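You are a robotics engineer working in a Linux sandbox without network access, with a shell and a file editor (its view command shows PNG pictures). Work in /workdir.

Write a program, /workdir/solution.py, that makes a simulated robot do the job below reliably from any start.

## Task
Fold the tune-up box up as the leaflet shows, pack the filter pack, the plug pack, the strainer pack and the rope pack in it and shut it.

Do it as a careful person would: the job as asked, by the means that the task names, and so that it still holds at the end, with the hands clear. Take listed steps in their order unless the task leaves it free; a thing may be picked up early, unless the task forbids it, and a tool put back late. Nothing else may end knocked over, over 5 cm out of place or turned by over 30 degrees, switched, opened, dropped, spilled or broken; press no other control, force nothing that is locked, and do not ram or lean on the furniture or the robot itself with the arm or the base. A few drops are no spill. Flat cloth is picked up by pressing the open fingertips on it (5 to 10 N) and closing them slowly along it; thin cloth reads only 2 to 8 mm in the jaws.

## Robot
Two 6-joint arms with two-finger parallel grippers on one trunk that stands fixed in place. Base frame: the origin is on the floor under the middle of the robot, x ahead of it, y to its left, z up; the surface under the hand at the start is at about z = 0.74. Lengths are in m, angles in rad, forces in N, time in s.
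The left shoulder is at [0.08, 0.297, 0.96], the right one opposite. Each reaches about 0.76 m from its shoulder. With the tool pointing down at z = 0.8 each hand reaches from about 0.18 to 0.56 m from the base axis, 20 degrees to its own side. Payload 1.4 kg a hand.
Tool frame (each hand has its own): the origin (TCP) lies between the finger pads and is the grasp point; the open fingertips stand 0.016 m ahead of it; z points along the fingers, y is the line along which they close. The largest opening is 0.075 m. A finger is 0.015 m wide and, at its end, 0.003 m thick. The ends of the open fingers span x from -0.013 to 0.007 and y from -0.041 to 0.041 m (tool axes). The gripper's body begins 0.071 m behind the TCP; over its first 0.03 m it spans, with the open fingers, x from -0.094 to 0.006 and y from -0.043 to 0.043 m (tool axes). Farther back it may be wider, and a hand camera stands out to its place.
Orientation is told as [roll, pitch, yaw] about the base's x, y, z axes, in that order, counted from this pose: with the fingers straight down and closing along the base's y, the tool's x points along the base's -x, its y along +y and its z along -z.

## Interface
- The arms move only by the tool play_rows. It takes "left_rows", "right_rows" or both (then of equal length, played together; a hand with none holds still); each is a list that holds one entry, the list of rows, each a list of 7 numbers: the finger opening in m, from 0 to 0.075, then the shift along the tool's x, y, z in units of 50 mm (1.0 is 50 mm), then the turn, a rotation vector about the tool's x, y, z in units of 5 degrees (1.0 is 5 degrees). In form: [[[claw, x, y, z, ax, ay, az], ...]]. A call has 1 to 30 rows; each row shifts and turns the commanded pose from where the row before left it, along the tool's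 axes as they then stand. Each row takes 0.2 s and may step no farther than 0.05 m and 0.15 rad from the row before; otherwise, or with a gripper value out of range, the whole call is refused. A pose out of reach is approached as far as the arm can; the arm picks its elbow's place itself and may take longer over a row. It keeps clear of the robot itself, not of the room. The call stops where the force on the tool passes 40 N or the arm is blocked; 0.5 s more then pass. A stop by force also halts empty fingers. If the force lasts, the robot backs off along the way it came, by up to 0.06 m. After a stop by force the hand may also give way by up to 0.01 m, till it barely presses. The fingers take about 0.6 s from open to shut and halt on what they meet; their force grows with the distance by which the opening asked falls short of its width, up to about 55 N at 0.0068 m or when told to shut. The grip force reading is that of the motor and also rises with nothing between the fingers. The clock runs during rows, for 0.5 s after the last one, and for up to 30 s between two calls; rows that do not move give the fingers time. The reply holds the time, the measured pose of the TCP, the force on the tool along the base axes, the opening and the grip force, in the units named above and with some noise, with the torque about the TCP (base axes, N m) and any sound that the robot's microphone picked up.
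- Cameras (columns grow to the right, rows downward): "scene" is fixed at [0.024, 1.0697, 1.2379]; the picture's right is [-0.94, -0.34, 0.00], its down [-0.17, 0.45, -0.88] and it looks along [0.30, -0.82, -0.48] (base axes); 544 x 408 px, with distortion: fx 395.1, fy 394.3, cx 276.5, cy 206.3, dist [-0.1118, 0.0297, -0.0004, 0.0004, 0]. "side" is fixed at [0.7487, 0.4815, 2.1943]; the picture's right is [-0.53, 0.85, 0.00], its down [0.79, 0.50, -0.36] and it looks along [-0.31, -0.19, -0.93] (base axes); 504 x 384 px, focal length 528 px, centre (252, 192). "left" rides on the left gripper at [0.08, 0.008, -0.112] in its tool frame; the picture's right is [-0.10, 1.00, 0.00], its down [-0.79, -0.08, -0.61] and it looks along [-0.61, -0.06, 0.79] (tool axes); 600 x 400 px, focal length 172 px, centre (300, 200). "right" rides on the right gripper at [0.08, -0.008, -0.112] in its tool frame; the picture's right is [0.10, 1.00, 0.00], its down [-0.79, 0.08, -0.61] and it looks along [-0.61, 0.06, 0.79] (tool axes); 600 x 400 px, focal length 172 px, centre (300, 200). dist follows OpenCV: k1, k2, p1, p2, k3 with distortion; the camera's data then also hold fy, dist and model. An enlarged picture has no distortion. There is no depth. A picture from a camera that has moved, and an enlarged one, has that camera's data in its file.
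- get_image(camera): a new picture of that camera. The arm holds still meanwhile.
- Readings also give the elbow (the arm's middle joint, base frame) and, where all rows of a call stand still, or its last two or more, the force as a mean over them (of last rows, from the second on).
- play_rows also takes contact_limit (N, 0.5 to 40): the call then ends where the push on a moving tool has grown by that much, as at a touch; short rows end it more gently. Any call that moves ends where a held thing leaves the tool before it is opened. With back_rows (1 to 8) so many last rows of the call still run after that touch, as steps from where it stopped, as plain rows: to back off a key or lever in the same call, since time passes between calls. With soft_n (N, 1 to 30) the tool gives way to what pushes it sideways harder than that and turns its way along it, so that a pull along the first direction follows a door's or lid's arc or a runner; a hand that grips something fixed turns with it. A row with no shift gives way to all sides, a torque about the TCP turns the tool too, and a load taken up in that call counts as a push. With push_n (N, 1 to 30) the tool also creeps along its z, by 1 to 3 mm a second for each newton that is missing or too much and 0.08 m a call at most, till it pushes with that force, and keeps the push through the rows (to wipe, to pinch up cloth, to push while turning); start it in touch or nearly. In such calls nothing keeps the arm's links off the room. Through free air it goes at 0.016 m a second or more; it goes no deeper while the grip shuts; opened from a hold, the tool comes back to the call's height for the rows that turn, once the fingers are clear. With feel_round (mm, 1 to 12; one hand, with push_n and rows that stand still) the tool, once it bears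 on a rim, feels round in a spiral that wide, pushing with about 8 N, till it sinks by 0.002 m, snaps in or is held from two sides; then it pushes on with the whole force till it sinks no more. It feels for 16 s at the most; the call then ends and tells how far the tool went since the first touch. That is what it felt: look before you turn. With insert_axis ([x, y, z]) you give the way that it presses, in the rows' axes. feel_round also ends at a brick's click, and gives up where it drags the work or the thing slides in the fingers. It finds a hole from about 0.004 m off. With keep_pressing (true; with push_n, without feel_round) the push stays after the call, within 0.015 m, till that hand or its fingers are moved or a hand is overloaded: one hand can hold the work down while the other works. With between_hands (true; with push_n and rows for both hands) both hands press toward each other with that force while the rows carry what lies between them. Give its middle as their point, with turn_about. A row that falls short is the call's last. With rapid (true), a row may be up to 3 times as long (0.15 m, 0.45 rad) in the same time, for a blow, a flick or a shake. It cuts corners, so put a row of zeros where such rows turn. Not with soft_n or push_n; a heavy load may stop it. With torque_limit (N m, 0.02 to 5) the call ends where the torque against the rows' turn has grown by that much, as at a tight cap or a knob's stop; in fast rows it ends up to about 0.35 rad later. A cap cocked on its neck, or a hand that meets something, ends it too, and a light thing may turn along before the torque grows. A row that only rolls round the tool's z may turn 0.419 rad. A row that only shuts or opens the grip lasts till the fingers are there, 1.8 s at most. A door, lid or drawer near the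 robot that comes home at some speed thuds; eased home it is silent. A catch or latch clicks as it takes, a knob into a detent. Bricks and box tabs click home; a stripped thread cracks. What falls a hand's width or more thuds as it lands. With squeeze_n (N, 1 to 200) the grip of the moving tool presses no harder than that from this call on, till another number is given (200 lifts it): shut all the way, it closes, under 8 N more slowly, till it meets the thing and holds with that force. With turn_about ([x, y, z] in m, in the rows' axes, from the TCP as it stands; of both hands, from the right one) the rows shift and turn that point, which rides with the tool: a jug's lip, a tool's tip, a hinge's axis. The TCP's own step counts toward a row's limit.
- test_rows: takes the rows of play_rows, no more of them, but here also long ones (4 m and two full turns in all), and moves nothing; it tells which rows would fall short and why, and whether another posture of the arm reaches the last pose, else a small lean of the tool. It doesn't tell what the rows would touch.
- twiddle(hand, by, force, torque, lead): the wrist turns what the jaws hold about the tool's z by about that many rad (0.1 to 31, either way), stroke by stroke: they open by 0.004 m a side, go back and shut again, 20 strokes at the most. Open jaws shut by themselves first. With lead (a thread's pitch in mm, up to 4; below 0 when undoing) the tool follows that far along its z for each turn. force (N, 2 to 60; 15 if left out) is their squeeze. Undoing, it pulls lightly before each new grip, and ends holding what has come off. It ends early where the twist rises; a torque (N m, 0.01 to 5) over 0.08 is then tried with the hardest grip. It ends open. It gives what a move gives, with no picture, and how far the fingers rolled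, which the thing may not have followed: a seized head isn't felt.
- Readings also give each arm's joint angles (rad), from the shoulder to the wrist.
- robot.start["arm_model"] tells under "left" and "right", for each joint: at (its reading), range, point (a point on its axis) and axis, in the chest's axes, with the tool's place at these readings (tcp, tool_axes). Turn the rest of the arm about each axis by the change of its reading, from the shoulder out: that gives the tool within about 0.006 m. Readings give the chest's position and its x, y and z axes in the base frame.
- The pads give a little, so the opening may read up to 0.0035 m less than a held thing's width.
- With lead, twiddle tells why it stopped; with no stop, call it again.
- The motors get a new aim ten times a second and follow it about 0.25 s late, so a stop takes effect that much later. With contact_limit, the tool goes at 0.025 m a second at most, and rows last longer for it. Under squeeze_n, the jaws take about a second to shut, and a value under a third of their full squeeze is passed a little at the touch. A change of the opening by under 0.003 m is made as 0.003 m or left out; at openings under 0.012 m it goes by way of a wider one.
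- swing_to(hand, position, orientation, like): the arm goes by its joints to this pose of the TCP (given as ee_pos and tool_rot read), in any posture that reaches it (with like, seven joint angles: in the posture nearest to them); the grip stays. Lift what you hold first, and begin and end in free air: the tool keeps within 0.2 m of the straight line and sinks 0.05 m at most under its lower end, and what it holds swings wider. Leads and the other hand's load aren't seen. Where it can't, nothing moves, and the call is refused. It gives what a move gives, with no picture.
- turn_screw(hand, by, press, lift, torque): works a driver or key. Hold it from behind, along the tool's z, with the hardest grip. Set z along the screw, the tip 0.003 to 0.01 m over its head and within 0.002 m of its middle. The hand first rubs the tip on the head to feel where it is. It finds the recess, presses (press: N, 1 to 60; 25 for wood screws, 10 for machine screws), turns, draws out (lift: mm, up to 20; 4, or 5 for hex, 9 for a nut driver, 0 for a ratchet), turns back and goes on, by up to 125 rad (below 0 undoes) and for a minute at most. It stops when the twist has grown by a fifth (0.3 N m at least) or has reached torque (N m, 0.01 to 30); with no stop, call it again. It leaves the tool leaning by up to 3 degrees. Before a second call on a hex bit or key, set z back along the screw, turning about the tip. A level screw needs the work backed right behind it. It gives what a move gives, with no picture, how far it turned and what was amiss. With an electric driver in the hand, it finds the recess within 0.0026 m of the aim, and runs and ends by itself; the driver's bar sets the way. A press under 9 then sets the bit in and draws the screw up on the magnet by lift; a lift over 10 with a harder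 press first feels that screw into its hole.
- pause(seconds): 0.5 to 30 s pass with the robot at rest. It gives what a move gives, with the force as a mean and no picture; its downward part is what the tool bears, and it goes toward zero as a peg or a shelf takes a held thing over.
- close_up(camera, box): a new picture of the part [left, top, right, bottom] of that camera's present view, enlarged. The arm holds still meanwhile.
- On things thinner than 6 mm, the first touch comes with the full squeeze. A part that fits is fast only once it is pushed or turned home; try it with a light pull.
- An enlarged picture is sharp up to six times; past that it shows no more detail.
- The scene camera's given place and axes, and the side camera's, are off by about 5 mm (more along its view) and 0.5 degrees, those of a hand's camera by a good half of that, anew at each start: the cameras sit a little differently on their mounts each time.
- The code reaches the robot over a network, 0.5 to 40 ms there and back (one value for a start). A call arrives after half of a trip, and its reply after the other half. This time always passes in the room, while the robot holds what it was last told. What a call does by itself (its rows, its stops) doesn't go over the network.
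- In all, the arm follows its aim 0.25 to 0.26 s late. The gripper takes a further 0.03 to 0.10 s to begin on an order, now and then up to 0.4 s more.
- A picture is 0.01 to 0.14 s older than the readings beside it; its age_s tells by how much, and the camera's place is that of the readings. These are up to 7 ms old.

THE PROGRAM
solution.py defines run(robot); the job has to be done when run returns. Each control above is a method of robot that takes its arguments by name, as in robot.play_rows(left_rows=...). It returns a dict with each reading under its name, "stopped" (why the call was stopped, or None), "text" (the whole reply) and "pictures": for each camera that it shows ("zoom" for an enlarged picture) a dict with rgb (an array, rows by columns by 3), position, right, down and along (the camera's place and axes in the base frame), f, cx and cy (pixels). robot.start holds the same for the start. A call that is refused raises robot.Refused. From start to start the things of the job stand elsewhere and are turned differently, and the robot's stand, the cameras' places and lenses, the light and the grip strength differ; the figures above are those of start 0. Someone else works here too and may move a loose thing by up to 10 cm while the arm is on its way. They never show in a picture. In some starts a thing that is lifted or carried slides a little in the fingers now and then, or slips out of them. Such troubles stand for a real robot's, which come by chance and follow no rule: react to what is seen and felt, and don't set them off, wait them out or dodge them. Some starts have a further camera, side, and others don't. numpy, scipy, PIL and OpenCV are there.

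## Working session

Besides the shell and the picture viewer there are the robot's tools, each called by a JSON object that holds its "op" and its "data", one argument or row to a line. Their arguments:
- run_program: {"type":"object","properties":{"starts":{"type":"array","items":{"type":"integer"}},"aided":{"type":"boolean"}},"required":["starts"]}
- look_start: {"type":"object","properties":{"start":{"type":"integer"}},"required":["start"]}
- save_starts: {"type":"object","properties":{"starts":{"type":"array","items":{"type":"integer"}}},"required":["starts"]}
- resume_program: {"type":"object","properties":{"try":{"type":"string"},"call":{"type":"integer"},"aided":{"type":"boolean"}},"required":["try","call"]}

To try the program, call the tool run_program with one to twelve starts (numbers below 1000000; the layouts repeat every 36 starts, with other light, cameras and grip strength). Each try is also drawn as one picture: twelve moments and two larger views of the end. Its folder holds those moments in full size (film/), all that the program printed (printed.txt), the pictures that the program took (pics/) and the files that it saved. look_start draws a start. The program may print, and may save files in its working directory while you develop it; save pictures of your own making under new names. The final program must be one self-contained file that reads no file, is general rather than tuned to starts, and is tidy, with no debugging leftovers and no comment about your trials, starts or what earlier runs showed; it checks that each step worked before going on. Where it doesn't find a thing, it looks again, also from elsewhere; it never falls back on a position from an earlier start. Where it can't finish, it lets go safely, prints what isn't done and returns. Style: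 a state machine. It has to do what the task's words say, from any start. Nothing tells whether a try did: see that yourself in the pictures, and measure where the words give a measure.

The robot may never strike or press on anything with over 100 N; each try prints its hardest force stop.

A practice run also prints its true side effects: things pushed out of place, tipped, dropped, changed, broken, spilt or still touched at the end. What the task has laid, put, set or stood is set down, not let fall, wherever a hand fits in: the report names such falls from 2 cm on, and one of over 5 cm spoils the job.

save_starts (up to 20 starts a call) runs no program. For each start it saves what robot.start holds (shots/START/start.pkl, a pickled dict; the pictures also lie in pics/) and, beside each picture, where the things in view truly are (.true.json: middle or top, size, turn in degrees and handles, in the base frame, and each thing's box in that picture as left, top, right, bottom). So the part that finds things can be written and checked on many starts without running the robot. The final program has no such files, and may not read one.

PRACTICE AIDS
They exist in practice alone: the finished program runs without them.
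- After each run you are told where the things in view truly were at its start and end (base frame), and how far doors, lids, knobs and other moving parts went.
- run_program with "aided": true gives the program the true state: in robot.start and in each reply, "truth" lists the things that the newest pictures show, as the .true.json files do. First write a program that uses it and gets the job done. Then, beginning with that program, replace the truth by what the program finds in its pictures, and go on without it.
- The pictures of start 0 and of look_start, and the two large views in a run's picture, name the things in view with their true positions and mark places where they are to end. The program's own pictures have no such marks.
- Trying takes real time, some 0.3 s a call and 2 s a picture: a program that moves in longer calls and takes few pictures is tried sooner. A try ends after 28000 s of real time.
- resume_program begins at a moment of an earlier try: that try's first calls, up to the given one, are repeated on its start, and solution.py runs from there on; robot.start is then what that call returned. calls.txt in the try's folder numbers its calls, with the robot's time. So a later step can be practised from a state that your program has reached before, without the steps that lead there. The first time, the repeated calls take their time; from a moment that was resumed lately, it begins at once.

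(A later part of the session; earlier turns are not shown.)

{"op": "run_program", "data": {
  "starts": [4],
  "aided": true
}}

```text
start 4: the program ran to its end; ended at 2 s after 8 calls; force stops 0; side effects: none; picture: runs/003_start4/film.png
truly, at the start (base frame, m): tune-up box middle [0.298, 0.097, 0.741], turned 1.0 degrees; filter pack middle [0.349, -0.167, 0.753], turned 23.0 degrees; tune-up box inside top [0.298, 0.099, 0.743], turned 1.0 degrees; plug pack middle [0.458, -0.183, 0.752], turned -67.0 degrees; strainer pack middle [0.506, -0.09, 0.754], turned -19.0 degrees; rope pack middle [0.556, -0.212, 0.752], turned 162.0 degrees; tune-up box front wall middle [0.3, -0.016, 0.741], turned to -0.0 degrees (shut 90.0, open 0.0); tune-up box left side middle [0.175, 0.095, 0.741], turned to 0.0 degrees (shut 90.0, open 0.0); tune-up box wall top middle [0.3, -0.046, 0.741], turned to -0.0 degrees (shut 90.0, open 0.0); tune-up box left front ear middle [0.177, -0.017, 0.741], turned to -0.0 degrees (shut 90.0, open 0.0); tune-up box inner wall middle [0.301, -0.076, 0.741], turned to -0.0 degrees (shut 90.0, open 0.0); tune-up box back wall middle [0.296, 0.21, 0.741], turned to -0.0 degrees (shut 90.0, open 0.0); tune-up box right side middle [0.421, 0.099, 0.741], turned to 0.0 degrees (shut 90.0, open 0.0); tune-up box right front ear middle [0.423, -0.014, 0.741], turned to -0.0 degrees (shut 90.0, open 0.0); tune-up box left back ear middle [0.173, 0.208, 0.741], turned to 0.0 degrees (shut 90.0, open 0.0); tune-up box right back ear middle [0.419, 0.211, 0.741], turned to 0.0 degrees (shut 90.0, open 0.0)
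truly, at the end (base frame, m): tune-up box middle [0.298, 0.097, 0.741], turned 1.0 degrees; filter pack middle [0.349, -0.167, 0.753], turned 23.0 degrees; tune-up box inside top [0.298, 0.099, 0.743], turned 1.0 degrees; plug pack middle [0.458, -0.183, 0.752], turned -67.0 degrees; strainer pack middle [0.506, -0.09, 0.754], turned -19.0 degrees; rope pack middle [0.556, -0.212, 0.752], turned 162.0 degrees; tune-up box right side middle [0.421, 0.099, 0.741], turned to 0.0 degrees (shut 90.0, open 0.0); box folding leaflet middle [0.633, 0.224, 0.873], turned -90.0 degrees; tune-up box right back ear middle [0.419, 0.211, 0.741], turned to 0.0 degrees (shut 90.0, open 0.0); tune-up box inner wall middle [0.301, -0.076, 0.741], turned to -0.0 degrees (shut 90.0, open 0.0); tune-up box right front ear middle [0.423, -0.014, 0.741], turned to -0.0 degrees (shut 90.0, open 0.0); tune-up box back wall middle [0.296, 0.21, 0.741], turned to -0.0 degrees (shut 90.0, open 0.0); tune-up box right lid wing middle [0.407, 0.323, 0.741], turned to 0.0 degrees (shut 90.0, open 0.0); tune-up box wall top middle [0.3, -0.046, 0.741], turned to -0.0 degrees (shut 90.0, open 0.0); tune-up box front wall middle [0.3, -0.016, 0.741], turned to -0.0 degrees (shut 90.0, open 0.0); tune-up box lid middle [0.295, 0.318, 0.741], turned to 0.0 degrees (shut 90.0, open 0.0)
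truly, parts that move: tune-up box front wall turns from 90 (shut) to 0 (open) degrees: -0 at the start, -0 to -0 on the way, -0 at the end; tune-up box left side turns from 90 (shut) to 0 (open) degrees: 0 at the start, 0 to 0 on the way, 0 at the end; tune-up box wall top turns from 90 (shut) to 0 (open) degrees: -0 at the start, -0 to -0 on the way, -0 at the end; tune-up box left front ear turns from 90 (shut) to 0 (open) degrees: -0 at the start, -0 to -0 on the way, -0 at the end; tune-up box inner wall turns from 90 (shut) to 0 (open) degrees: -0 at the start, -0 to -0 on the way, -0 at the end; tune-up box back wall turns from 90 (shut) to 0 (open) degrees: -0 at the start, -0 to -0 on the way, -0 at the end; tune-up box right side turns from 90 (shut) to 0 (open) degrees: 0 at the start, 0 to 0 on the way, 0 at the end; tune-up box right front ear turns from 90 (shut) to 0 (open) degrees: -0 at the start, -0 to -0 on the way, -0 at the end
 [0.02, -1.0, 0.0], "pivot": [0.395, 0.098, 0.741], "now": 0.0, "shut_open": [90.0, 0.0]}, {"name": "tune-up box right front ear", "centre": [0.423, -0.014, 0.741], "handles": [[0.419, -0.036, 0.741]], "moves": "turns", "axis": [-1.0, -0.02, 0.0], "pivot": [0.423, 0.016, 0.741], "now": -0.0, "shut_open": [90.0, 0.0]}, {"name": "tune-up box left back ear", "centre": [0.173, 0.208, 0.741], "handles": [[0.184, 0.23, 0.741]], "moves": "turns", "axis": [1.0, 0.02, 0.0], "pivot": [0.173, 0.178, 0.741], "now": 0.0, "shut_open": [90.0, 0.0]}, {"name": "tune-up box right back ear", "centre": [0.419, 0.211, 0.741], "handles": [[0.415, 0.234, 0.741]], "moves": "turns", "axis": [1.0, 0.02, 0.0], "pivot": [0.421, 0.182, 0.741], "now": 0.0, "shut_open": [90.0, 0.0]}]
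time: 1.0
left_ee_pos: [0.4501, 0.1487, 0.9797]
left_tool_rot: [-0.007, -0.599, 0.002]
left_contact_force: [-0.1, 0.9, -0.5]
left_wrist_torque: [-0.05, 0.05, -0.01]
left_finger_gap: 0.075
left_grip_force: 0.0
left_joint angles: [0.424, 0.206, 0.0, 1.66, 0.717, 1.801, 0.358]
left_elbow: [0.1271, 0.2698, 1.218]
right_ee_pos: [0.3735, -0.2529, 0.9519]
right_tool_rot: [0.003, -0.002, 0.004]
right_contact_force: [-2.4, -0.1, -1.2]
right_wrist_torque: [0.01, 0.03, 0.01]
right_finger_gap: 0.075
right_grip_force: 0.1
right_joint angles: [0.129, 0.34, 0.0, 1.536, 1.262, 1.567, 0.127]
right_elbow: [0.1672, -0.2862, 1.209]
chest position: [0.0, -0.0, 0.96]
chest axes: [[1.0, 0.0, 0.0], [0.0, 1.0, 0.0], [0.0, 0.0, 1.0]]
taken
time: 2.0
left_ee_pos: [0.4503, 0.1501, 0.9801]
left_tool_rot: [0.003, -0.305, 0.002]
left_contact_force: [-3.5, 1.1, -1.4]
left_wrist_torque: [0.03, -0.02, 0.01]
left_finger_gap: 0.075
left_grip_force: 0.0
left_joint angles: [0.375, 0.469, 0.0, 1.232, 1.155, 1.684, 0.36]
left_elbow: [0.1898, 0.2491, 1.1959]
right_ee_pos: [0.3735, -0.253, 0.9519]
right_tool_rot: [0.003, -0.002, 0.002]
right_contact_force: [-0.4, 0.1, 0.7]
right_wrist_torque: [0.01, -0.01, -0.01]
right_finger_gap: 0.075
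right_grip_force: 0.1
right_joint angles: [0.129, 0.34, 0.0, 1.536, 1.262, 1.567, 0.127]
right_elbow: [0.1672, -0.2862, 1.209]
chest position: [0.0, -0.0, 0.96]
chest axes: [[1.0, 0.0, 0.0], [0.0, 1.0, 0.0], [0.0, 0.0, 1.0]]
3.93 times; it has an f, cx and cy of its own
{'position': array([0.1055, 0.966 , 1.0758]), 'right': array([-0.9384, -0.3456,  0.    ]), 'down': array([-0.0936,  0.2541, -0.9626]), 'along': array([ 0.3326, -0.9033, -0.2708]), 'f': 1909.6, 'cx': 1106.9, 'cy': 434.4, 'age_s': 0.103} (410, 544, 3)
```

```bash
cd /workdir; ls runs runs/003_start4 runs/003_start4/*/; cat runs/003_start4/calls.txt; head -c 1500 runs/003_start4/printed.txt
```

```text
runs:
003_start4

runs/003_start4:
calls.txt
film
film.png
pics
printed.txt
solution.py

runs/003_start4/film/:
00_0s.png
01_0s.png
02_0s.png
03_0s.png
04_0s.png
05_0s.png
06_2s.png
07_2s.png
08_2s.png
09_2s.png
10_2s.png
11_2s.png

runs/003_start4/pics/:
000_left.json
000_left.png
000_right.json
000_right.png
000_scene.json
000_scene.png
000_side.json
000_side.png
002_left.json
002_left.png
004_left.json
004_left.png
005_zoom.json
005_zoom.png
006_zoom.json
006_zoom.png
007_zoom.json
007_zoom.png
008_zoom.json
008_zoom.png
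1 1.0 s swing_to
2 1.0 s get_image
3 2.0 s swing_to
4 2.0 s get_image
5 2.0 s close_up
6 2.0 s close_up
7 2.0 s close_up
8 2.1 s close_up
['Refused', 'start']
dict_keys(['stopped', 'text', 'time', 'left_ee_pos', 'left_tool_rot', 'left_contact_force', 'left_wrist_torque', 'left_finger_gap', 'left_grip_force', 'left_joint angles', 'left_elbow', 'right_ee_pos', 'right_tool_rot', 'right_contact_force', 'right_wrist_torque', 'right_finger_gap', 'right_grip_force', 'right_joint angles', 'right_elbow', 'chest position', 'chest axes', 'truth', 'pictures', 'arm_model'])
[{"name": "tune-up box", "centre": [0.298, 0.097, 0.741], "size": [0.193, 0.173, 0.003], "yaw": 1.0, "tilt": 0, "foot_top_z": [0.74, 0.743]}, {"name": "filter pack", "centre": [0.349, -0.167, 0.753], "size": [0.1, 0.052, 0.026], "yaw": 23.0, "tilt": 0, "foot_top_z": [0.74, 0.766]}, {"name": "tune-up box inside", "top": [0.298, 0.099, 0.743], "size": [0.166, 0.136], "yaw": 1.0}, {"name": "plug pack", "centre": [0.458, -0.183, 0.752], "size": [0.088, 0.025, 0.025], "yaw": -67.0, "tilt": 0, "foot_top_z": [0.74, 0.765]}, {"name": "strainer pack", "centre": [0.506, -0.09, 0.754], "size": [0.07, 0.03, 0.028], "yaw": -19.0, "tilt": 0, "foot_top_z": [0.74, 0.768]}, {"name": "rope pack", "centre": [0.556, -0.212, 0.752], "size": [0.066, 0.05, 0.024], "yaw": 162.0, "tilt": 0, "foot_top_z": [0.74, 0.764]}, {"name": "tune-up box front wall", "centre": [0.3, -0.016, 0.741], "moves": "turns", "axis": [-1.0, -0.02, 0.0], "pivot": [0.3, 0.01, 0.741], "now": -0.0, "shut_open": [90.0, 0.0]}, {"name": "tune-up box left side", "centre": [0.175, 0.095, 0.741], "moves": "turn
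```

View /workdir/runs/003_start4/film.png

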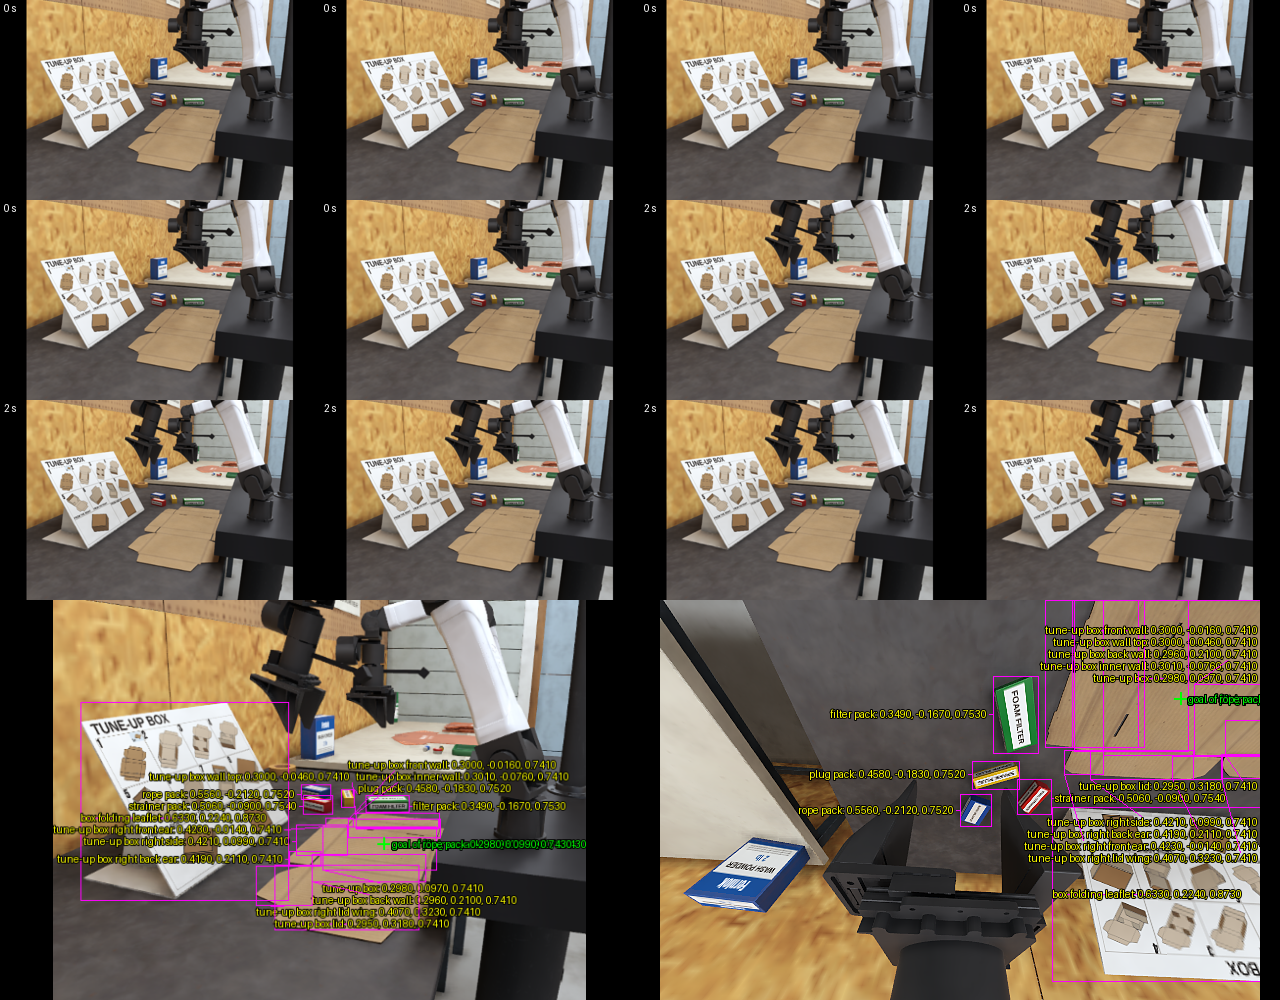

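```bash
cd /workdir; python3 -c "
import cv2,numpy as np
p='runs/003_start4/pics/'
a=[cv2.resize(cv2.imread(p+n+'.png'),(800,560)) for n in ['002_left','005_zoom','007_zoom','008_zoom']]
cv2.imwrite('view/m1.png',np.vstack([np.hstack(a[:2]),np.hstack(a[2:])]))"
```

```text
(no output)
```

View /workdir/view/m1.png

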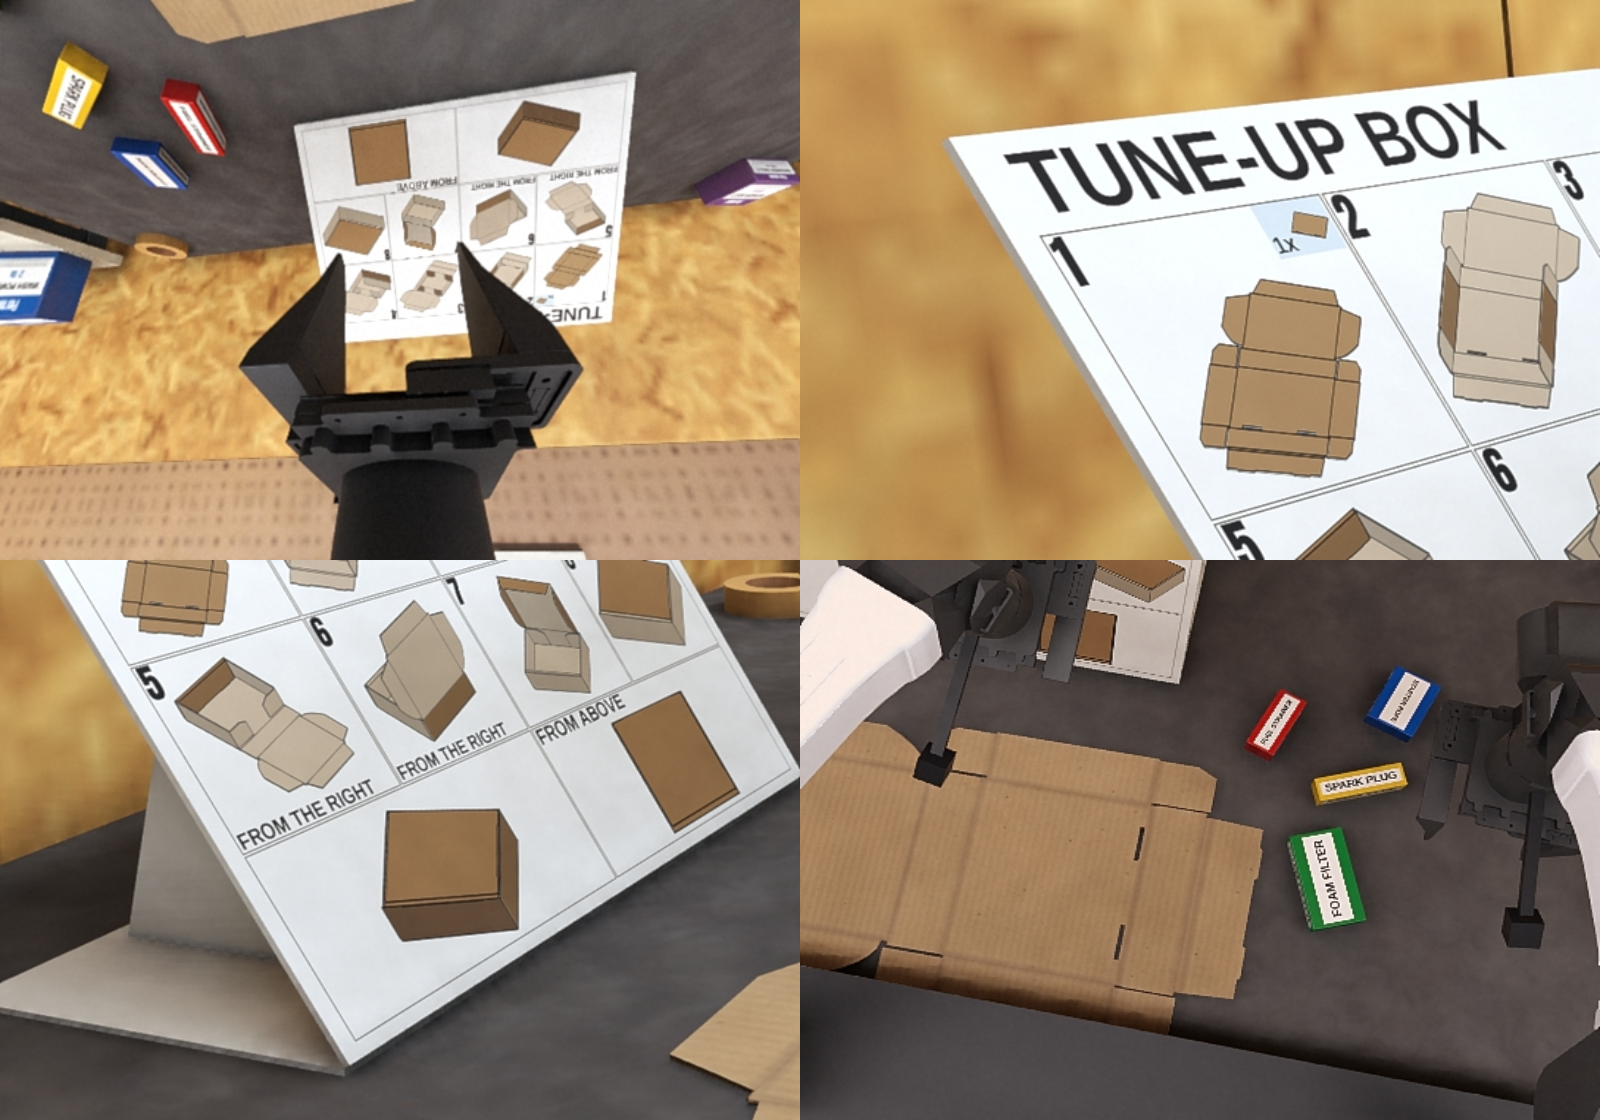

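```bash
cd /workdir; cat > solution.py <<'E'
import numpy as np
def run(robot):
    r=robot.swing_to(hand='left',position=[0.50,0.22,1.02],orientation=[0,-0.9,0])
    r=robot.get_image(camera='left')
    for x in (190,255,320,385):
        for y in (55,115):
            r=robot.close_up(camera='left',box=[x-15,y-10,x+85,y+57])
    r=robot.swing_to(hand='left',position=[0.35,0.1,0.9],orientation=[0,0,0])
    r=robot.get_image(camera='left')
    r=robot.close_up(camera='left',box=[100,50,300,183])
    r=robot.close_up(camera='left',box=[300,50,550,220])
E
```

```text
(no output)
```

{"op": "run_program", "data": {
  "starts": [4]
}}

```text
start 4: the program ran to its end; ended at 2 s after 14 calls; force stops 0; side effects: none; picture: runs/004_start4/film.png
truly, at the start (base frame, m): tune-up box middle [0.298, 0.097, 0.741], turned 1.0 degrees; filter pack middle [0.349, -0.167, 0.753], turned 23.0 degrees; tune-up box inside top [0.298, 0.099, 0.743], turned 1.0 degrees; plug pack middle [0.458, -0.183, 0.752], turned -67.0 degrees; strainer pack middle [0.506, -0.09, 0.754], turned -19.0 degrees; rope pack middle [0.556, -0.212, 0.752], turned 162.0 degrees; tune-up box front wall middle [0.3, -0.016, 0.741], turned to -0.0 degrees (shut 90.0, open 0.0); tune-up box left side middle [0.175, 0.095, 0.741], turned to 0.0 degrees (shut 90.0, open 0.0); tune-up box wall top middle [0.3, -0.046, 0.741], turned to -0.0 degrees (shut 90.0, open 0.0); tune-up box left front ear middle [0.177, -0.017, 0.741], turned to -0.0 degrees (shut 90.0, open 0.0); tune-up box inner wall middle [0.301, -0.076, 0.741], turned to -0.0 degrees (shut 90.0, open 0.0); tune-up box back wall middle [0.296, 0.21, 0.741], turned to -0.0 degrees (shut 90.0, open 0.0); tune-up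 box right side middle [0.421, 0.099, 0.741], turned to 0.0 degrees (shut 90.0, open 0.0); tune-up box right front ear middle [0.423, -0.014, 0.741], turned to -0.0 degrees (shut 90.0, open 0.0); tune-up box left back ear middle [0.173, 0.208, 0.741], turned to 0.0 degrees (shut 90.0, open 0.0); tune-up box right back ear middle [0.419, 0.211, 0.741], turned to 0.0 degrees (shut 90.0, open 0.0)
truly, at the end (base frame, m): tune-up box middle [0.298, 0.097, 0.741], turned 1.0 degrees; filter pack middle [0.349, -0.167, 0.753], turned 23.0 degrees; tune-up box inside top [0.298, 0.099, 0.743], turned 1.0 degrees; plug pack middle [0.458, -0.183, 0.752], turned -67.0 degrees; strainer pack middle [0.506, -0.09, 0.754], turned -19.0 degrees; rope pack middle [0.556, -0.212, 0.752], turned 162.0 degrees; tune-up box right side middle [0.421, 0.099, 0.741], turned to 0.0 degrees (shut 90.0, open 0.0); tune-up box back wall middle [0.296, 0.21, 0.741], turned to -0.0 degrees (shut 90.0, open 0.0); tune-up box front wall middle [0.3, -0.016, 0.741], turned to -0.0 degrees (shut 90.0, open 0.0); tune-up box right back ear middle [0.419, 0.211, 0.741], turned to 0.0 degrees (shut 90.0, open 0.0); tune-up box right front ear middle [0.423, -0.014, 0.741], turned to -0.0 degrees (shut 90.0, open 0.0); tune-up box wall top middle [0.3, -0.046, 0.741], turned to -0.0 degrees (shut 90.0, open 0.0); tune-up box left side middle [0.175, 0.095, 0.741], turned to 0.0 degrees (shut 90.0, open 0.0); tune-up box inner wall middle [0.301, -0.076, 0.741], turned to -0.0 degrees (shut 90.0, open 0.0); tune-up box left back ear middle [0.173, 0.208, 0.741], turned to 0.0 degrees (shut 90.0, open 0.0); tune-up box left front ear middle [0.177, -0.017, 0.741], turned to -0.0 degrees (shut 90.0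, open 0.0)
truly, parts that move: tune-up box front wall turns from 90 (shut) to 0 (open) degrees: -0 at the start, -0 to -0 on the way, -0 at the end; tune-up box left side turns from 90 (shut) to 0 (open) degrees: 0 at the start, 0 to 0 on the way, 0 at the end; tune-up box wall top turns from 90 (shut) to 0 (open) degrees: -0 at the start, -0 to -0 on the way, -0 at the end; tune-up box left front ear turns from 90 (shut) to 0 (open) degrees: -0 at the start, -0 to -0 on the way, -0 at the end; tune-up box inner wall turns from 90 (shut) to 0 (open) degrees: -0 at the start, -0 to -0 on the way, -0 at the end; tune-up box back wall turns from 90 (shut) to 0 (open) degrees: -0 at the start, -0 to -0 on the way, -0 at the end; tune-up box right side turns from 90 (shut) to 0 (open) degrees: 0 at the start, 0 to 0 on the way, 0 at the end; tune-up box right front ear turns from 90 (shut) to 0 (open) degrees: -0 at the start, -0 to -0 on the way, -0 at the end
```

```bash
cd /workdir; ls runs/004_start4/pics/*.png; python3 -c "
import cv2,numpy as np
p='runs/004_start4/pics/'
a=[cv2.imread(p+'%03d_zoom.png'%n)[::-1,::-1] for n in range(3,11)]
a=[cv2.resize(x,(600,400)) for x in a]
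l=cv2.imread(p+'002_left.png')[::-1,::-1]
rows=[np.hstack([a[7],a[5],a[3]]),np.hstack([a[6],a[4],a[2]]),np.hstack([a[1],a[0],l])]
cv2.imwrite('view/m1.png',np.vstack(rows))"
```

```text
runs/004_start4/pics/000_left.png
runs/004_start4/pics/000_right.png
runs/004_start4/pics/000_scene.png
runs/004_start4/pics/000_side.png
runs/004_start4/pics/002_left.png
runs/004_start4/pics/003_zoom.png
runs/004_start4/pics/004_zoom.png
runs/004_start4/pics/005_zoom.png
runs/004_start4/pics/006_zoom.png
runs/004_start4/pics/007_zoom.png
runs/004_start4/pics/008_zoom.png
runs/004_start4/pics/009_zoom.png
runs/004_start4/pics/010_zoom.png
runs/004_start4/pics/012_left.png
runs/004_start4/pics/013_zoom.png
runs/004_start4/pics/014_zoom.png
```

View /workdir/view/m1.png

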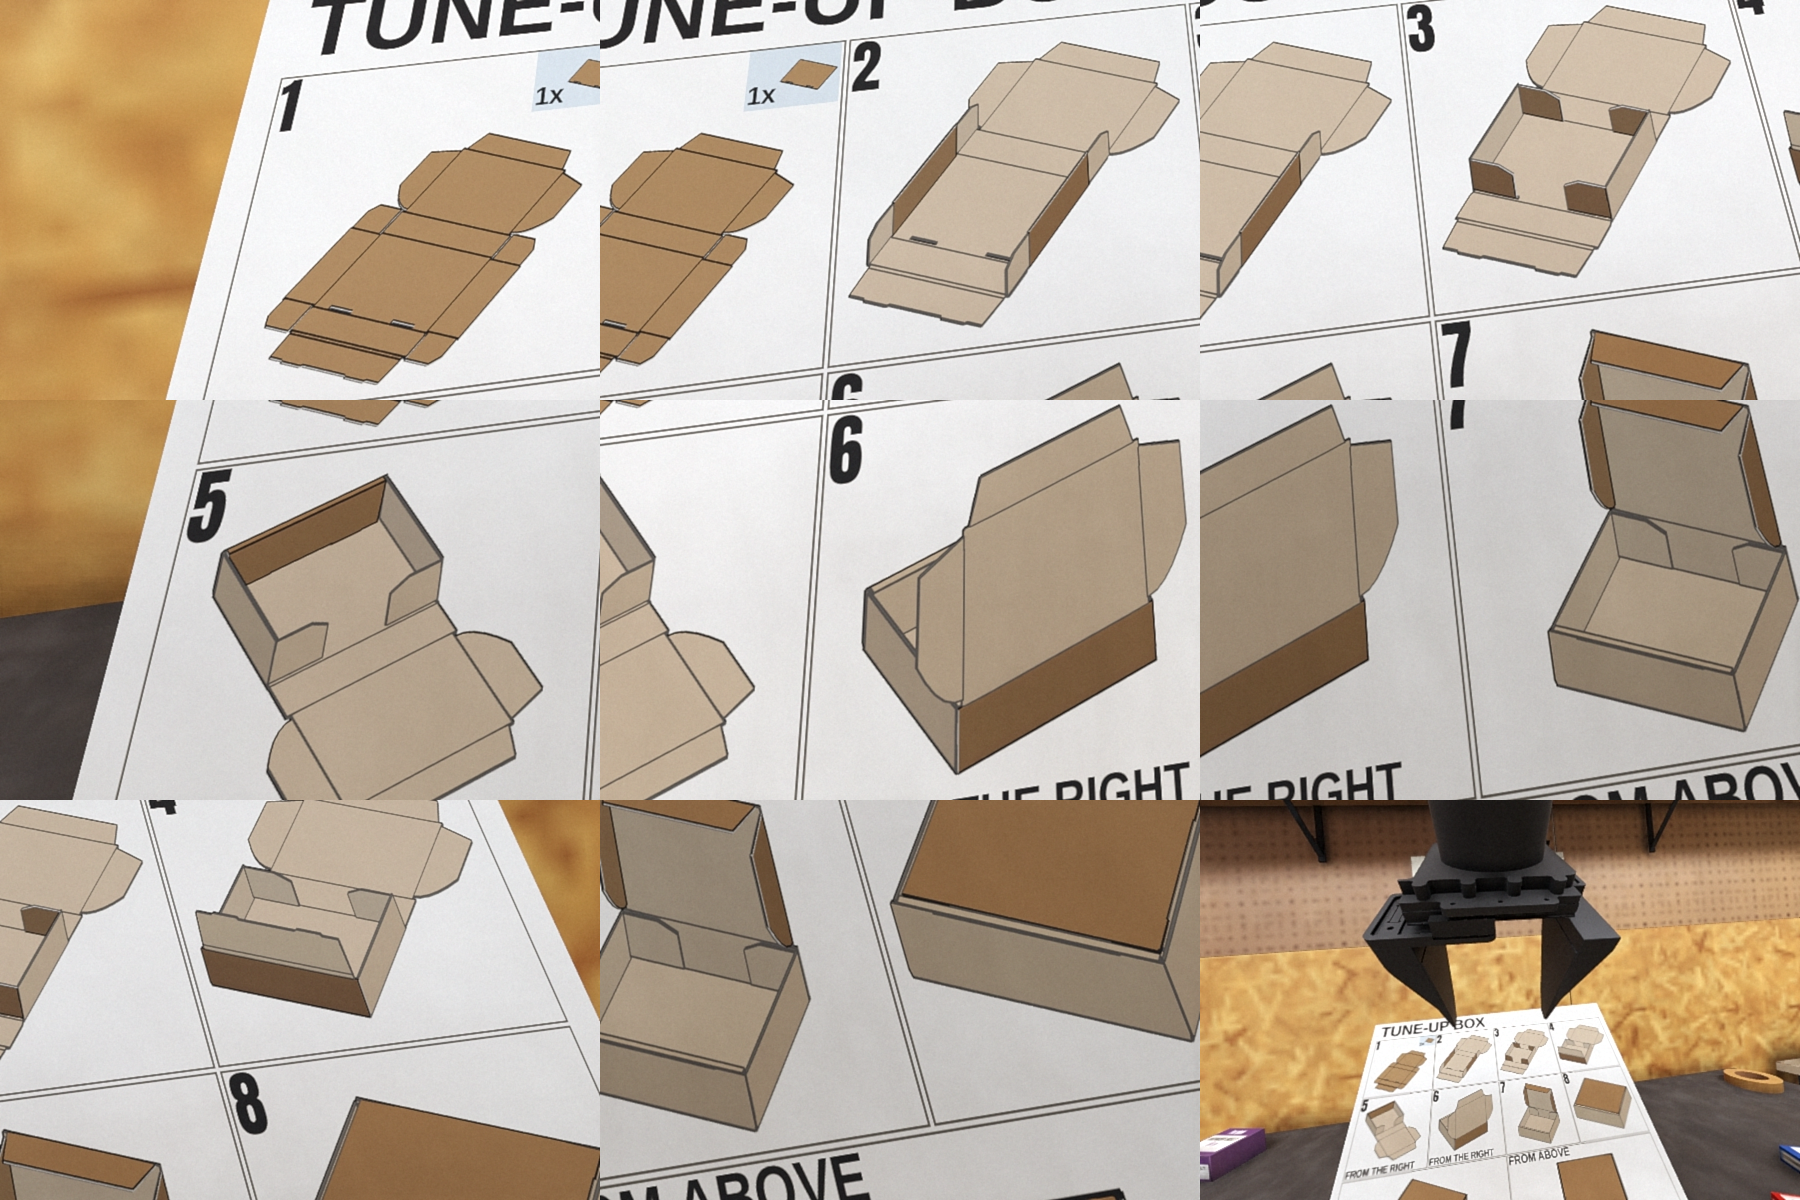

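```bash
cd /workdir; cat > dev/geo.py <<'E'
import pickle, json, glob, numpy as np, collections
acc=collections.defaultdict(lambda: collections.defaultdict(list))
for s in range(36):
    th={}
    for f in glob.glob(f'shots/{s}/pics/*.true.json'):
        for t in json.load(open(f))['things']: th[t['name']]=t
    b=th['tune-up box']; a=np.radians(b['yaw']); c=np.array(b['centre'])
    R=np.array([[np.cos(a),-np.sin(a),0],[np.sin(a),np.cos(a),0],[0,0,1]])
    for n,t in th.items():
        if 'moves' in t:
            acc[n]['centre'].append(R.T@(np.array(t['centre'])-c))
            acc[n]['pivot'].append(R.T@(np.array(t['pivot'])-c))
            acc[n]['axis'].append(R.T@np.array(t['axis'])/1000)
            if 'handles' in t: acc[n]['handle'].append(R.T@(np.array(t['handles'][0])-c))
        elif 'leaflet' in n: print(s,t, R.T@(np.array(t['centre'])-c))
for n in sorted(acc):
    print(n,len(acc[n]['centre']),{k:np.round(np.mean(v,0)*1000,1).tolist() for k,v in acc[n].items()})
E
python3 dev/geo.py; python3 -c "
import cv2,numpy as np
p='runs/004_start4/pics/'
a=[cv2.resize(cv2.imread(p+n+'.png'),(900,600)) for n in ['012_left','013_zoom','014_zoom','000_left']]
cv2.imwrite('view/m1.png',np.vstack([np.hstack(a[:2]),np.hstack(a[2:])]))"
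```

```text
23 {'name': 'box folding leaflet', 'centre': [0.724, 0.009, 0.873], 'size': [0.42, 0.193, 0.265], 'yaw': -102.0, 'tilt': 0, 'foot_top_z': [0.74, 1.005], 'box': [214, 231, 368, 352]} [ 0.34119002 -0.0911667   0.132     ]
tune-up box back wall 36 {'centre': [-0.1, 113.3, 0.0], 'pivot': [-0.2, 86.7, 0.0], 'axis': [1.0, 0.0, 0.0]}
tune-up box front wall 35 {'centre': [0.1, -113.2, 0.0], 'pivot': [0.2, -86.6, 0.0], 'axis': [-1.0, -0.0, 0.0]}
tune-up box inner wall 34 {'centre': [0.3, -172.5, 0.0], 'pivot': [0.2, -146.4, 0.0], 'axis': [-1.0, -0.0, 0.0], 'handle': [0.4, -190.7, 0.0]}
tune-up box left back ear 36 {'centre': [-123.3, 112.4, 0.0], 'pivot': [-124.1, 83.1, 0.0], 'axis': [1.0, 0.0, 0.0], 'handle': [-112.8, 135.0, 0.0]}
tune-up box left front ear 35 {'centre': [-122.9, -112.7, 0.0], 'pivot': [-123.7, -83.4, 0.0], 'axis': [-1.0, -0.0, 0.0], 'handle': [-112.3, -135.4, 0.0]}
tune-up box left lid wing 23 {'centre': [-112.8, 224.7, 0.0], 'pivot': [-92.1, 221.3, 0.0], 'axis': [-0.0, 1.0, 0.0], 'handle': [-129.2, 237.2, 0.0]}
tune-up box left side 36 {'centre': [-123.2, -0.2, 0.0], 'pivot': [-96.4, -0.1, 0.0], 'axis': [-0.0, 1.0, 0.0]}
tune-up box lid 17 {'centre': [-0.3, 221.5, 0.0], 'pivot': [-0.1, 139.7, 0.0], 'axis': [1.0, 0.0, 0.0]}
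tune-up box lid flap 1 {'centre': [3.3, 324.1, 0.0], 'pivot': [2.5, 302.1, 0.0], 'axis': [1.0, -0.0, 0.0], 'handle': [2.8, 339.1, 0.0]}
tune-up box right back ear 15 {'centre': [122.9, 112.6, 0.0], 'pivot': [123.8, 83.3, 0.0], 'axis': [1.0, 0.0, 0.0], 'handle': [118.7, 135.2, 0.0]}
tune-up box right front ear 19 {'centre': [123.2, -112.3, 0.0], 'pivot': [124.0, -83.0, 0.0], 'axis': [-1.0, -0.0, 0.0], 'handle': [119.1, -135.0, 0.0]}
tune-up box right lid wing 2 {'centre': [114.4, 223.2, 0.0], 'pivot': [93.5, 219.8, 0.0], 'axis': [-0.0, -1.0, 0.0], 'handle': [130.7, 235.9, 0.0]}
tune-up box right side 34 {'centre': [123.1, 0.3, 0.0], 'pivot': [96.5, 0.2, 0.0], 'axis': [0.0, -1.0, 0.0]}
tune-up box wall top 34 {'centre': [0.2, -143.1, 0.0], 'pivot': [0.2, -139.6, 0.0], 'axis': [-1.0, -0.0, 0.0]}
```

View /workdir/view/m1.png

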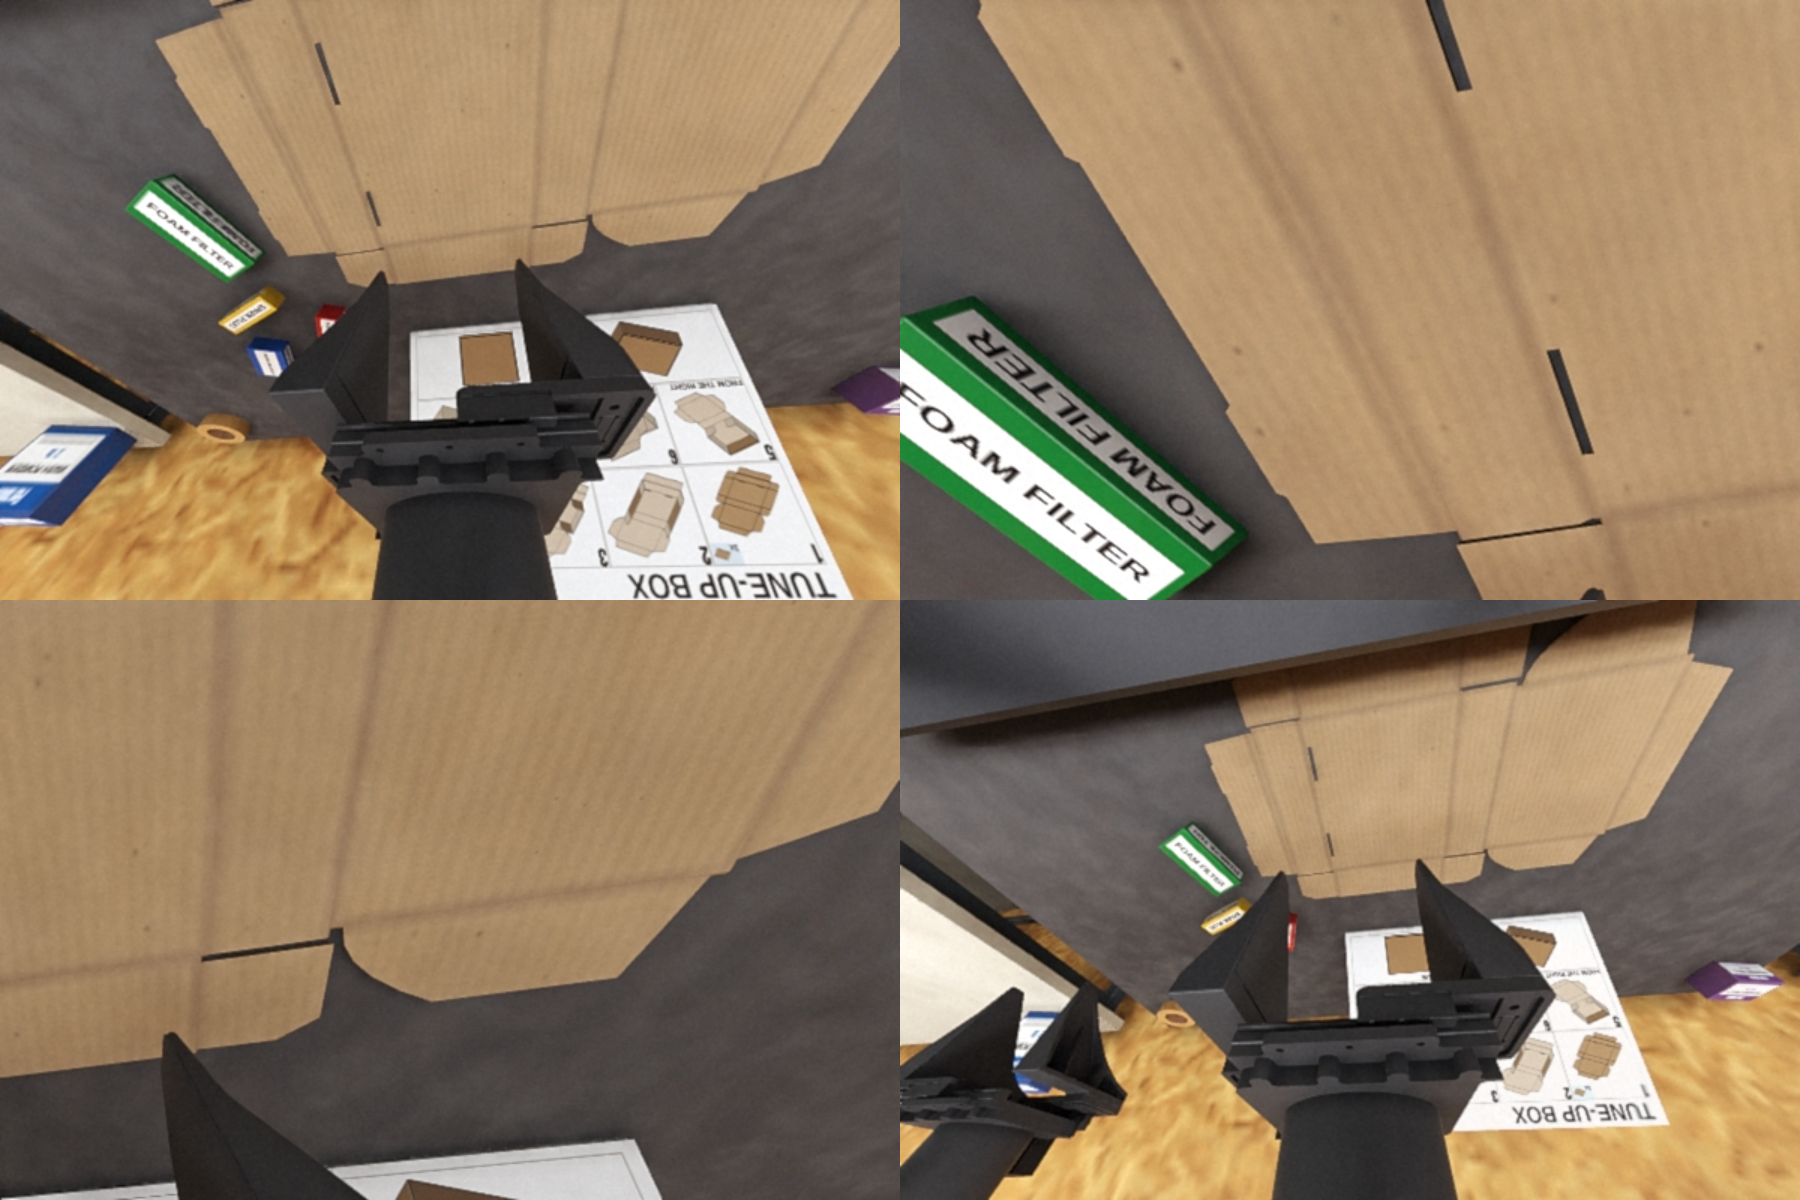

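```bash
cd /workdir; cat > solution.py <<'E'
import numpy as np, os, pickle
from scipy.spatial.transform import Rotation as Rot
R0=np.diag([-1.,1,-1])
def rpy(R): return Rot.from_matrix(R@R0.T).as_euler('xyz').tolist()
def proj(p,X):
    d=np.array(X)-p['position']; z=d@p['along']; return p['cx']+p['f']*(d@p['right'])/z, p['cy']+p['f']*(d@p['down'])/z
def run(robot):
    print(os.getcwd(), os.path.exists('/workdir/dev'))
    sc=robot.start['pictures']['scene']; sd=robot.start['pictures']['side']
    P=np.array([0.40,0.35,0.95])
    d=P-sc['position']; d/=np.linalg.norm(d)
    down=np.array([0,0,-1.]); z=down-d*(down@d); z/=np.linalg.norm(z)
    for name in ('y','x'):
        for gap in (0.075,0.0):
            if name=='y': y=-d; x=np.cross(y,z)
            else: x=-d; y=np.cross(z,x)
            R=np.column_stack([x,y,z])
            r=robot.swing_to(hand='left',position=P.tolist(),orientation=rpy(R))
            r=robot.play_rows(left_rows=[[[gap,0,0,0,0,0,0]]*3])
            print(name,gap,r['left_ee_pos'],r['left_tool_rot'],list(r['pictures']))
            u,v=proj(sc,P-0.06*z)
            r=robot.close_up(camera='scene',box=[u-90,v-68,u+90,v+68])
            if name=='y': break
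    r=robot.swing_to(hand='left',position=[0.25,0.55,1.05],orientation=[0,0,0])
    r=robot.swing_to(hand='right',position=[0.25,-0.5,1.05],orientation=[0,0,0])
    u,v=proj(sd,[0.48,0.19,0.743])
    robot.close_up(camera='side',box=[u-130,v-100,u+130,v+100])
    u,v=proj(sd,[0.49,0.05,0.743])
    robot.close_up(camera='side',box=[u-80,v-65,u+80,v+65])
    u,v=proj(sd,[0.47,0.33,0.743])
    robot.close_up(camera='side',box=[u-80,v-65,u+80,v+65])
    r=robot.swing_to(hand='right',position=[0.35,-0.2,0.9],orientation=[0,0,0])
    print(r['right_ee_pos'],r['right_tool_rot'])
    for k in range(4):
        r=robot.play_rows(right_rows=[[[0.075,0,0,0,0,0,0]]])
        print('still',r['time'],r['right_ee_pos'],r['right_tool_rot'],r['right_contact_force'])
    for row,n in (([0,0,0.2],5),([0,0,-0.2],5),([0,0.2,0],5),([0,-0.2,0],5),([0.2,0,0],5),([-0.2,0,0],5),([0,0,0.04],1),([0,0,0.04],1),([0,0,0.04],1),([0,0,0.04],1),([0,0.04,0],1),([0,0.04,0],1),([0,0.04,0],1),([0,0.04,0],1)):
        r=robot.play_rows(right_rows=[[[0.075]+row+[0,0,0]]*n])
        print(row,n,r['time'],r['right_ee_pos'],r['right_tool_rot'],r['right_contact_force'])
    print(r['text'])
    print(robot.test_rows(right_rows=[[[0.075,-10,0,0,0,0,0]]]))
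E
```

```text
(no output)
```

{"op": "run_program", "data": {
  "starts": [2]
}}

```text
start 2: the program crashed; ended at 7 s after 10 calls; force stops 0; side effects: none; picture: runs/005_start2/film.png
truly, at the start (base frame, m): tune-up box middle [0.485, 0.116, 0.741], turned 5.0 degrees; filter pack middle [0.423, -0.396, 0.753], turned 60.0 degrees; tune-up box inside top [0.485, 0.117, 0.743], turned 5.0 degrees; plug pack middle [0.42, -0.161, 0.752], turned 97.0 degrees; strainer pack middle [0.507, -0.188, 0.754], turned -98.0 degrees; rope pack middle [0.612, -0.254, 0.752], turned -96.0 degrees; tune-up box left side middle [0.362, 0.105, 0.741], turned to 0.0 degrees (shut 90.0, open 0.0); tune-up box left front ear middle [0.371, -0.007, 0.741], turned to -0.0 degrees (shut 90.0, open 0.0); tune-up box left back ear middle [0.353, 0.217, 0.741], turned to 0.0 degrees (shut 90.0, open 0.0); tune-up box front wall middle [0.494, 0.003, 0.741], turned to -0.0 degrees (shut 90.0, open 0.0); tune-up box wall top middle [0.497, -0.027, 0.741], turned to -0.0 degrees (shut 90.0, open 0.0); tune-up box back wall middle [0.475, 0.228, 0.741], turned to -0.0 degrees (shut 90.0, open 0.0); tune-up box inner wall middle [0.499, -0.056, 0.741], turned to -0.0 degrees (shut 90.0, open 0.0); tune-up box left lid wing middle [0.354, 0.33, 0.741], turned to 0.0 degrees (shut 90.0, open 0.0); tune-up box right side middle [0.607, 0.126, 0.741], turned to 0.0 degrees (shut 90.0, open 0.0); tune-up box lid middle [0.466, 0.336, 0.741], turned to 0.0 degrees (shut 90.0, open 0.0)
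truly, at the end (base frame, m): tune-up box middle [0.485, 0.116, 0.741], turned 5.0 degrees; filter pack middle [0.423, -0.396, 0.753], turned 60.0 degrees; tune-up box inside top [0.485, 0.117, 0.743], turned 5.0 degrees; plug pack middle [0.42, -0.161, 0.752], turned 97.0 degrees; strainer pack middle [0.507, -0.188, 0.754], turned -98.0 degrees; rope pack middle [0.612, -0.254, 0.752], turned -96.0 degrees; tune-up box left lid wing middle [0.354, 0.33, 0.741], turned to 0.0 degrees (shut 90.0, open 0.0); tune-up box lid middle [0.466, 0.336, 0.741], turned to 0.0 degrees (shut 90.0, open 0.0); tune-up box lid flap middle [0.458, 0.439, 0.741], turned to 0.0 degrees (shut 90.0, open 0.0); tune-up box left back ear middle [0.353, 0.217, 0.741], turned to 0.0 degrees (shut 90.0, open 0.0); tune-up box back wall middle [0.475, 0.228, 0.741], turned to -0.0 degrees (shut 90.0, open 0.0); tune-up box right lid wing middle [0.578, 0.349, 0.741], turned to 0.0 degrees (shut 90.0, open 0.0); tune-up box right back ear middle [0.598, 0.238, 0.741], turned to 0.0 degrees (shut 90.0, open 0.0); tune-up box left side middle [0.362, 0.105, 0.741], turned to 0.0 degrees (shut 90.0, open 0.0); tune-up box inner wall middle [0.499, -0.056, 0.741], turned to -0.0 degrees (shut 90.0, open 0.0); tune-up box left front ear middle [0.371, -0.007, 0.741], turned to -0.0 degrees (shut 90.0, open 0.0)
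truly, parts that move: tune-up box left side turns from 90 (shut) to 0 (open) degrees: 0 at the start, 0 to 0 on the way, 0 at the end; tune-up box left front ear turns from 90 (shut) to 0 (open) degrees: -0 at the start, -0 to -0 on the way, -0 at the end; tune-up box left back ear turns from 90 (shut) to 0 (open) degrees: 0 at the start, 0 to 0 on the way, 0 at the end; tune-up box front wall turns from 90 (shut) to 0 (open) degrees: -0 at the start, -0 to -0 on the way, -0 at the end; tune-up box wall top turns from 90 (shut) to 0 (open) degrees: -0 at the start, -0 to -0 on the way, -0 at the end; tune-up box back wall turns from 90 (shut) to 0 (open) degrees: -0 at the start, -0 to -0 on the way, -0 at the end; tune-up box inner wall turns from 90 (shut) to 0 (open) degrees: -0 at the start, -0 to -0 on the way, -0 at the end; tune-up box left lid wing turns from 90 (shut) to 0 (open) degrees: 0 at the start, 0 to 0 on the way, 0 at the end
/workdir/runs/005_start2 True
y 0.075 [0.4008, 0.3499, 0.95] [0.557, -0.005, 0.239] []
x 0.075 [0.4005, 0.3499, 0.9505] [0.0, 0.565, -1.332] []
x 0.0 [0.4003, 0.35, 0.95] [0.0, 0.564, -1.335] []
Traceback (most recent call last):
  File "solution.py", line 24, in run
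    r=robot.swing_to(hand='left',position=[0.25,0.55,1.05],orientation=[0,0,0])
Refused: it found no way there; nothing moved
```

```bash
cd /workdir; python3 -c "
import cv2,numpy as np,glob
a=[cv2.resize(cv2.imread(n),(816,612)) for n in sorted(glob.glob('runs/005_start2/pics/*zoom.png'))]
a.append(a[0]*0)
cv2.imwrite('view/m1.png',np.vstack([np.hstack(a[:2]),np.hstack(a[2:4])]))"; cat runs/005_start2/pics/*zoom.json
```

```text
{"position": [0.2768, 0.8628, 1.2826], "right": [-0.9741, -0.226, 0.0], "down": [-0.1197, 0.5162, -0.848], "along": [0.1916, -0.8261, -0.5299], "f": 1142.3, "cx": 280.1, "cy": 311.7, "age_s": 0.048}{"position": [0.2768, 0.8628, 1.2826], "right": [-0.9741, -0.226, 0.0], "down": [-0.1197, 0.5162, -0.848], "along": [0.1916, -0.8261, -0.5299], "f": 1142.3, "cx": 280.1, "cy": 311.7, "age_s": 0.046}{"position": [0.2768, 0.8628, 1.2826], "right": [-0.9741, -0.226, 0.0], "down": [-0.1197, 0.5162, -0.848], "along": [0.1916, -0.8261, -0.5299], "f": 1142.3, "cx": 280.1, "cy": 311.7, "age_s": 0.034}
```

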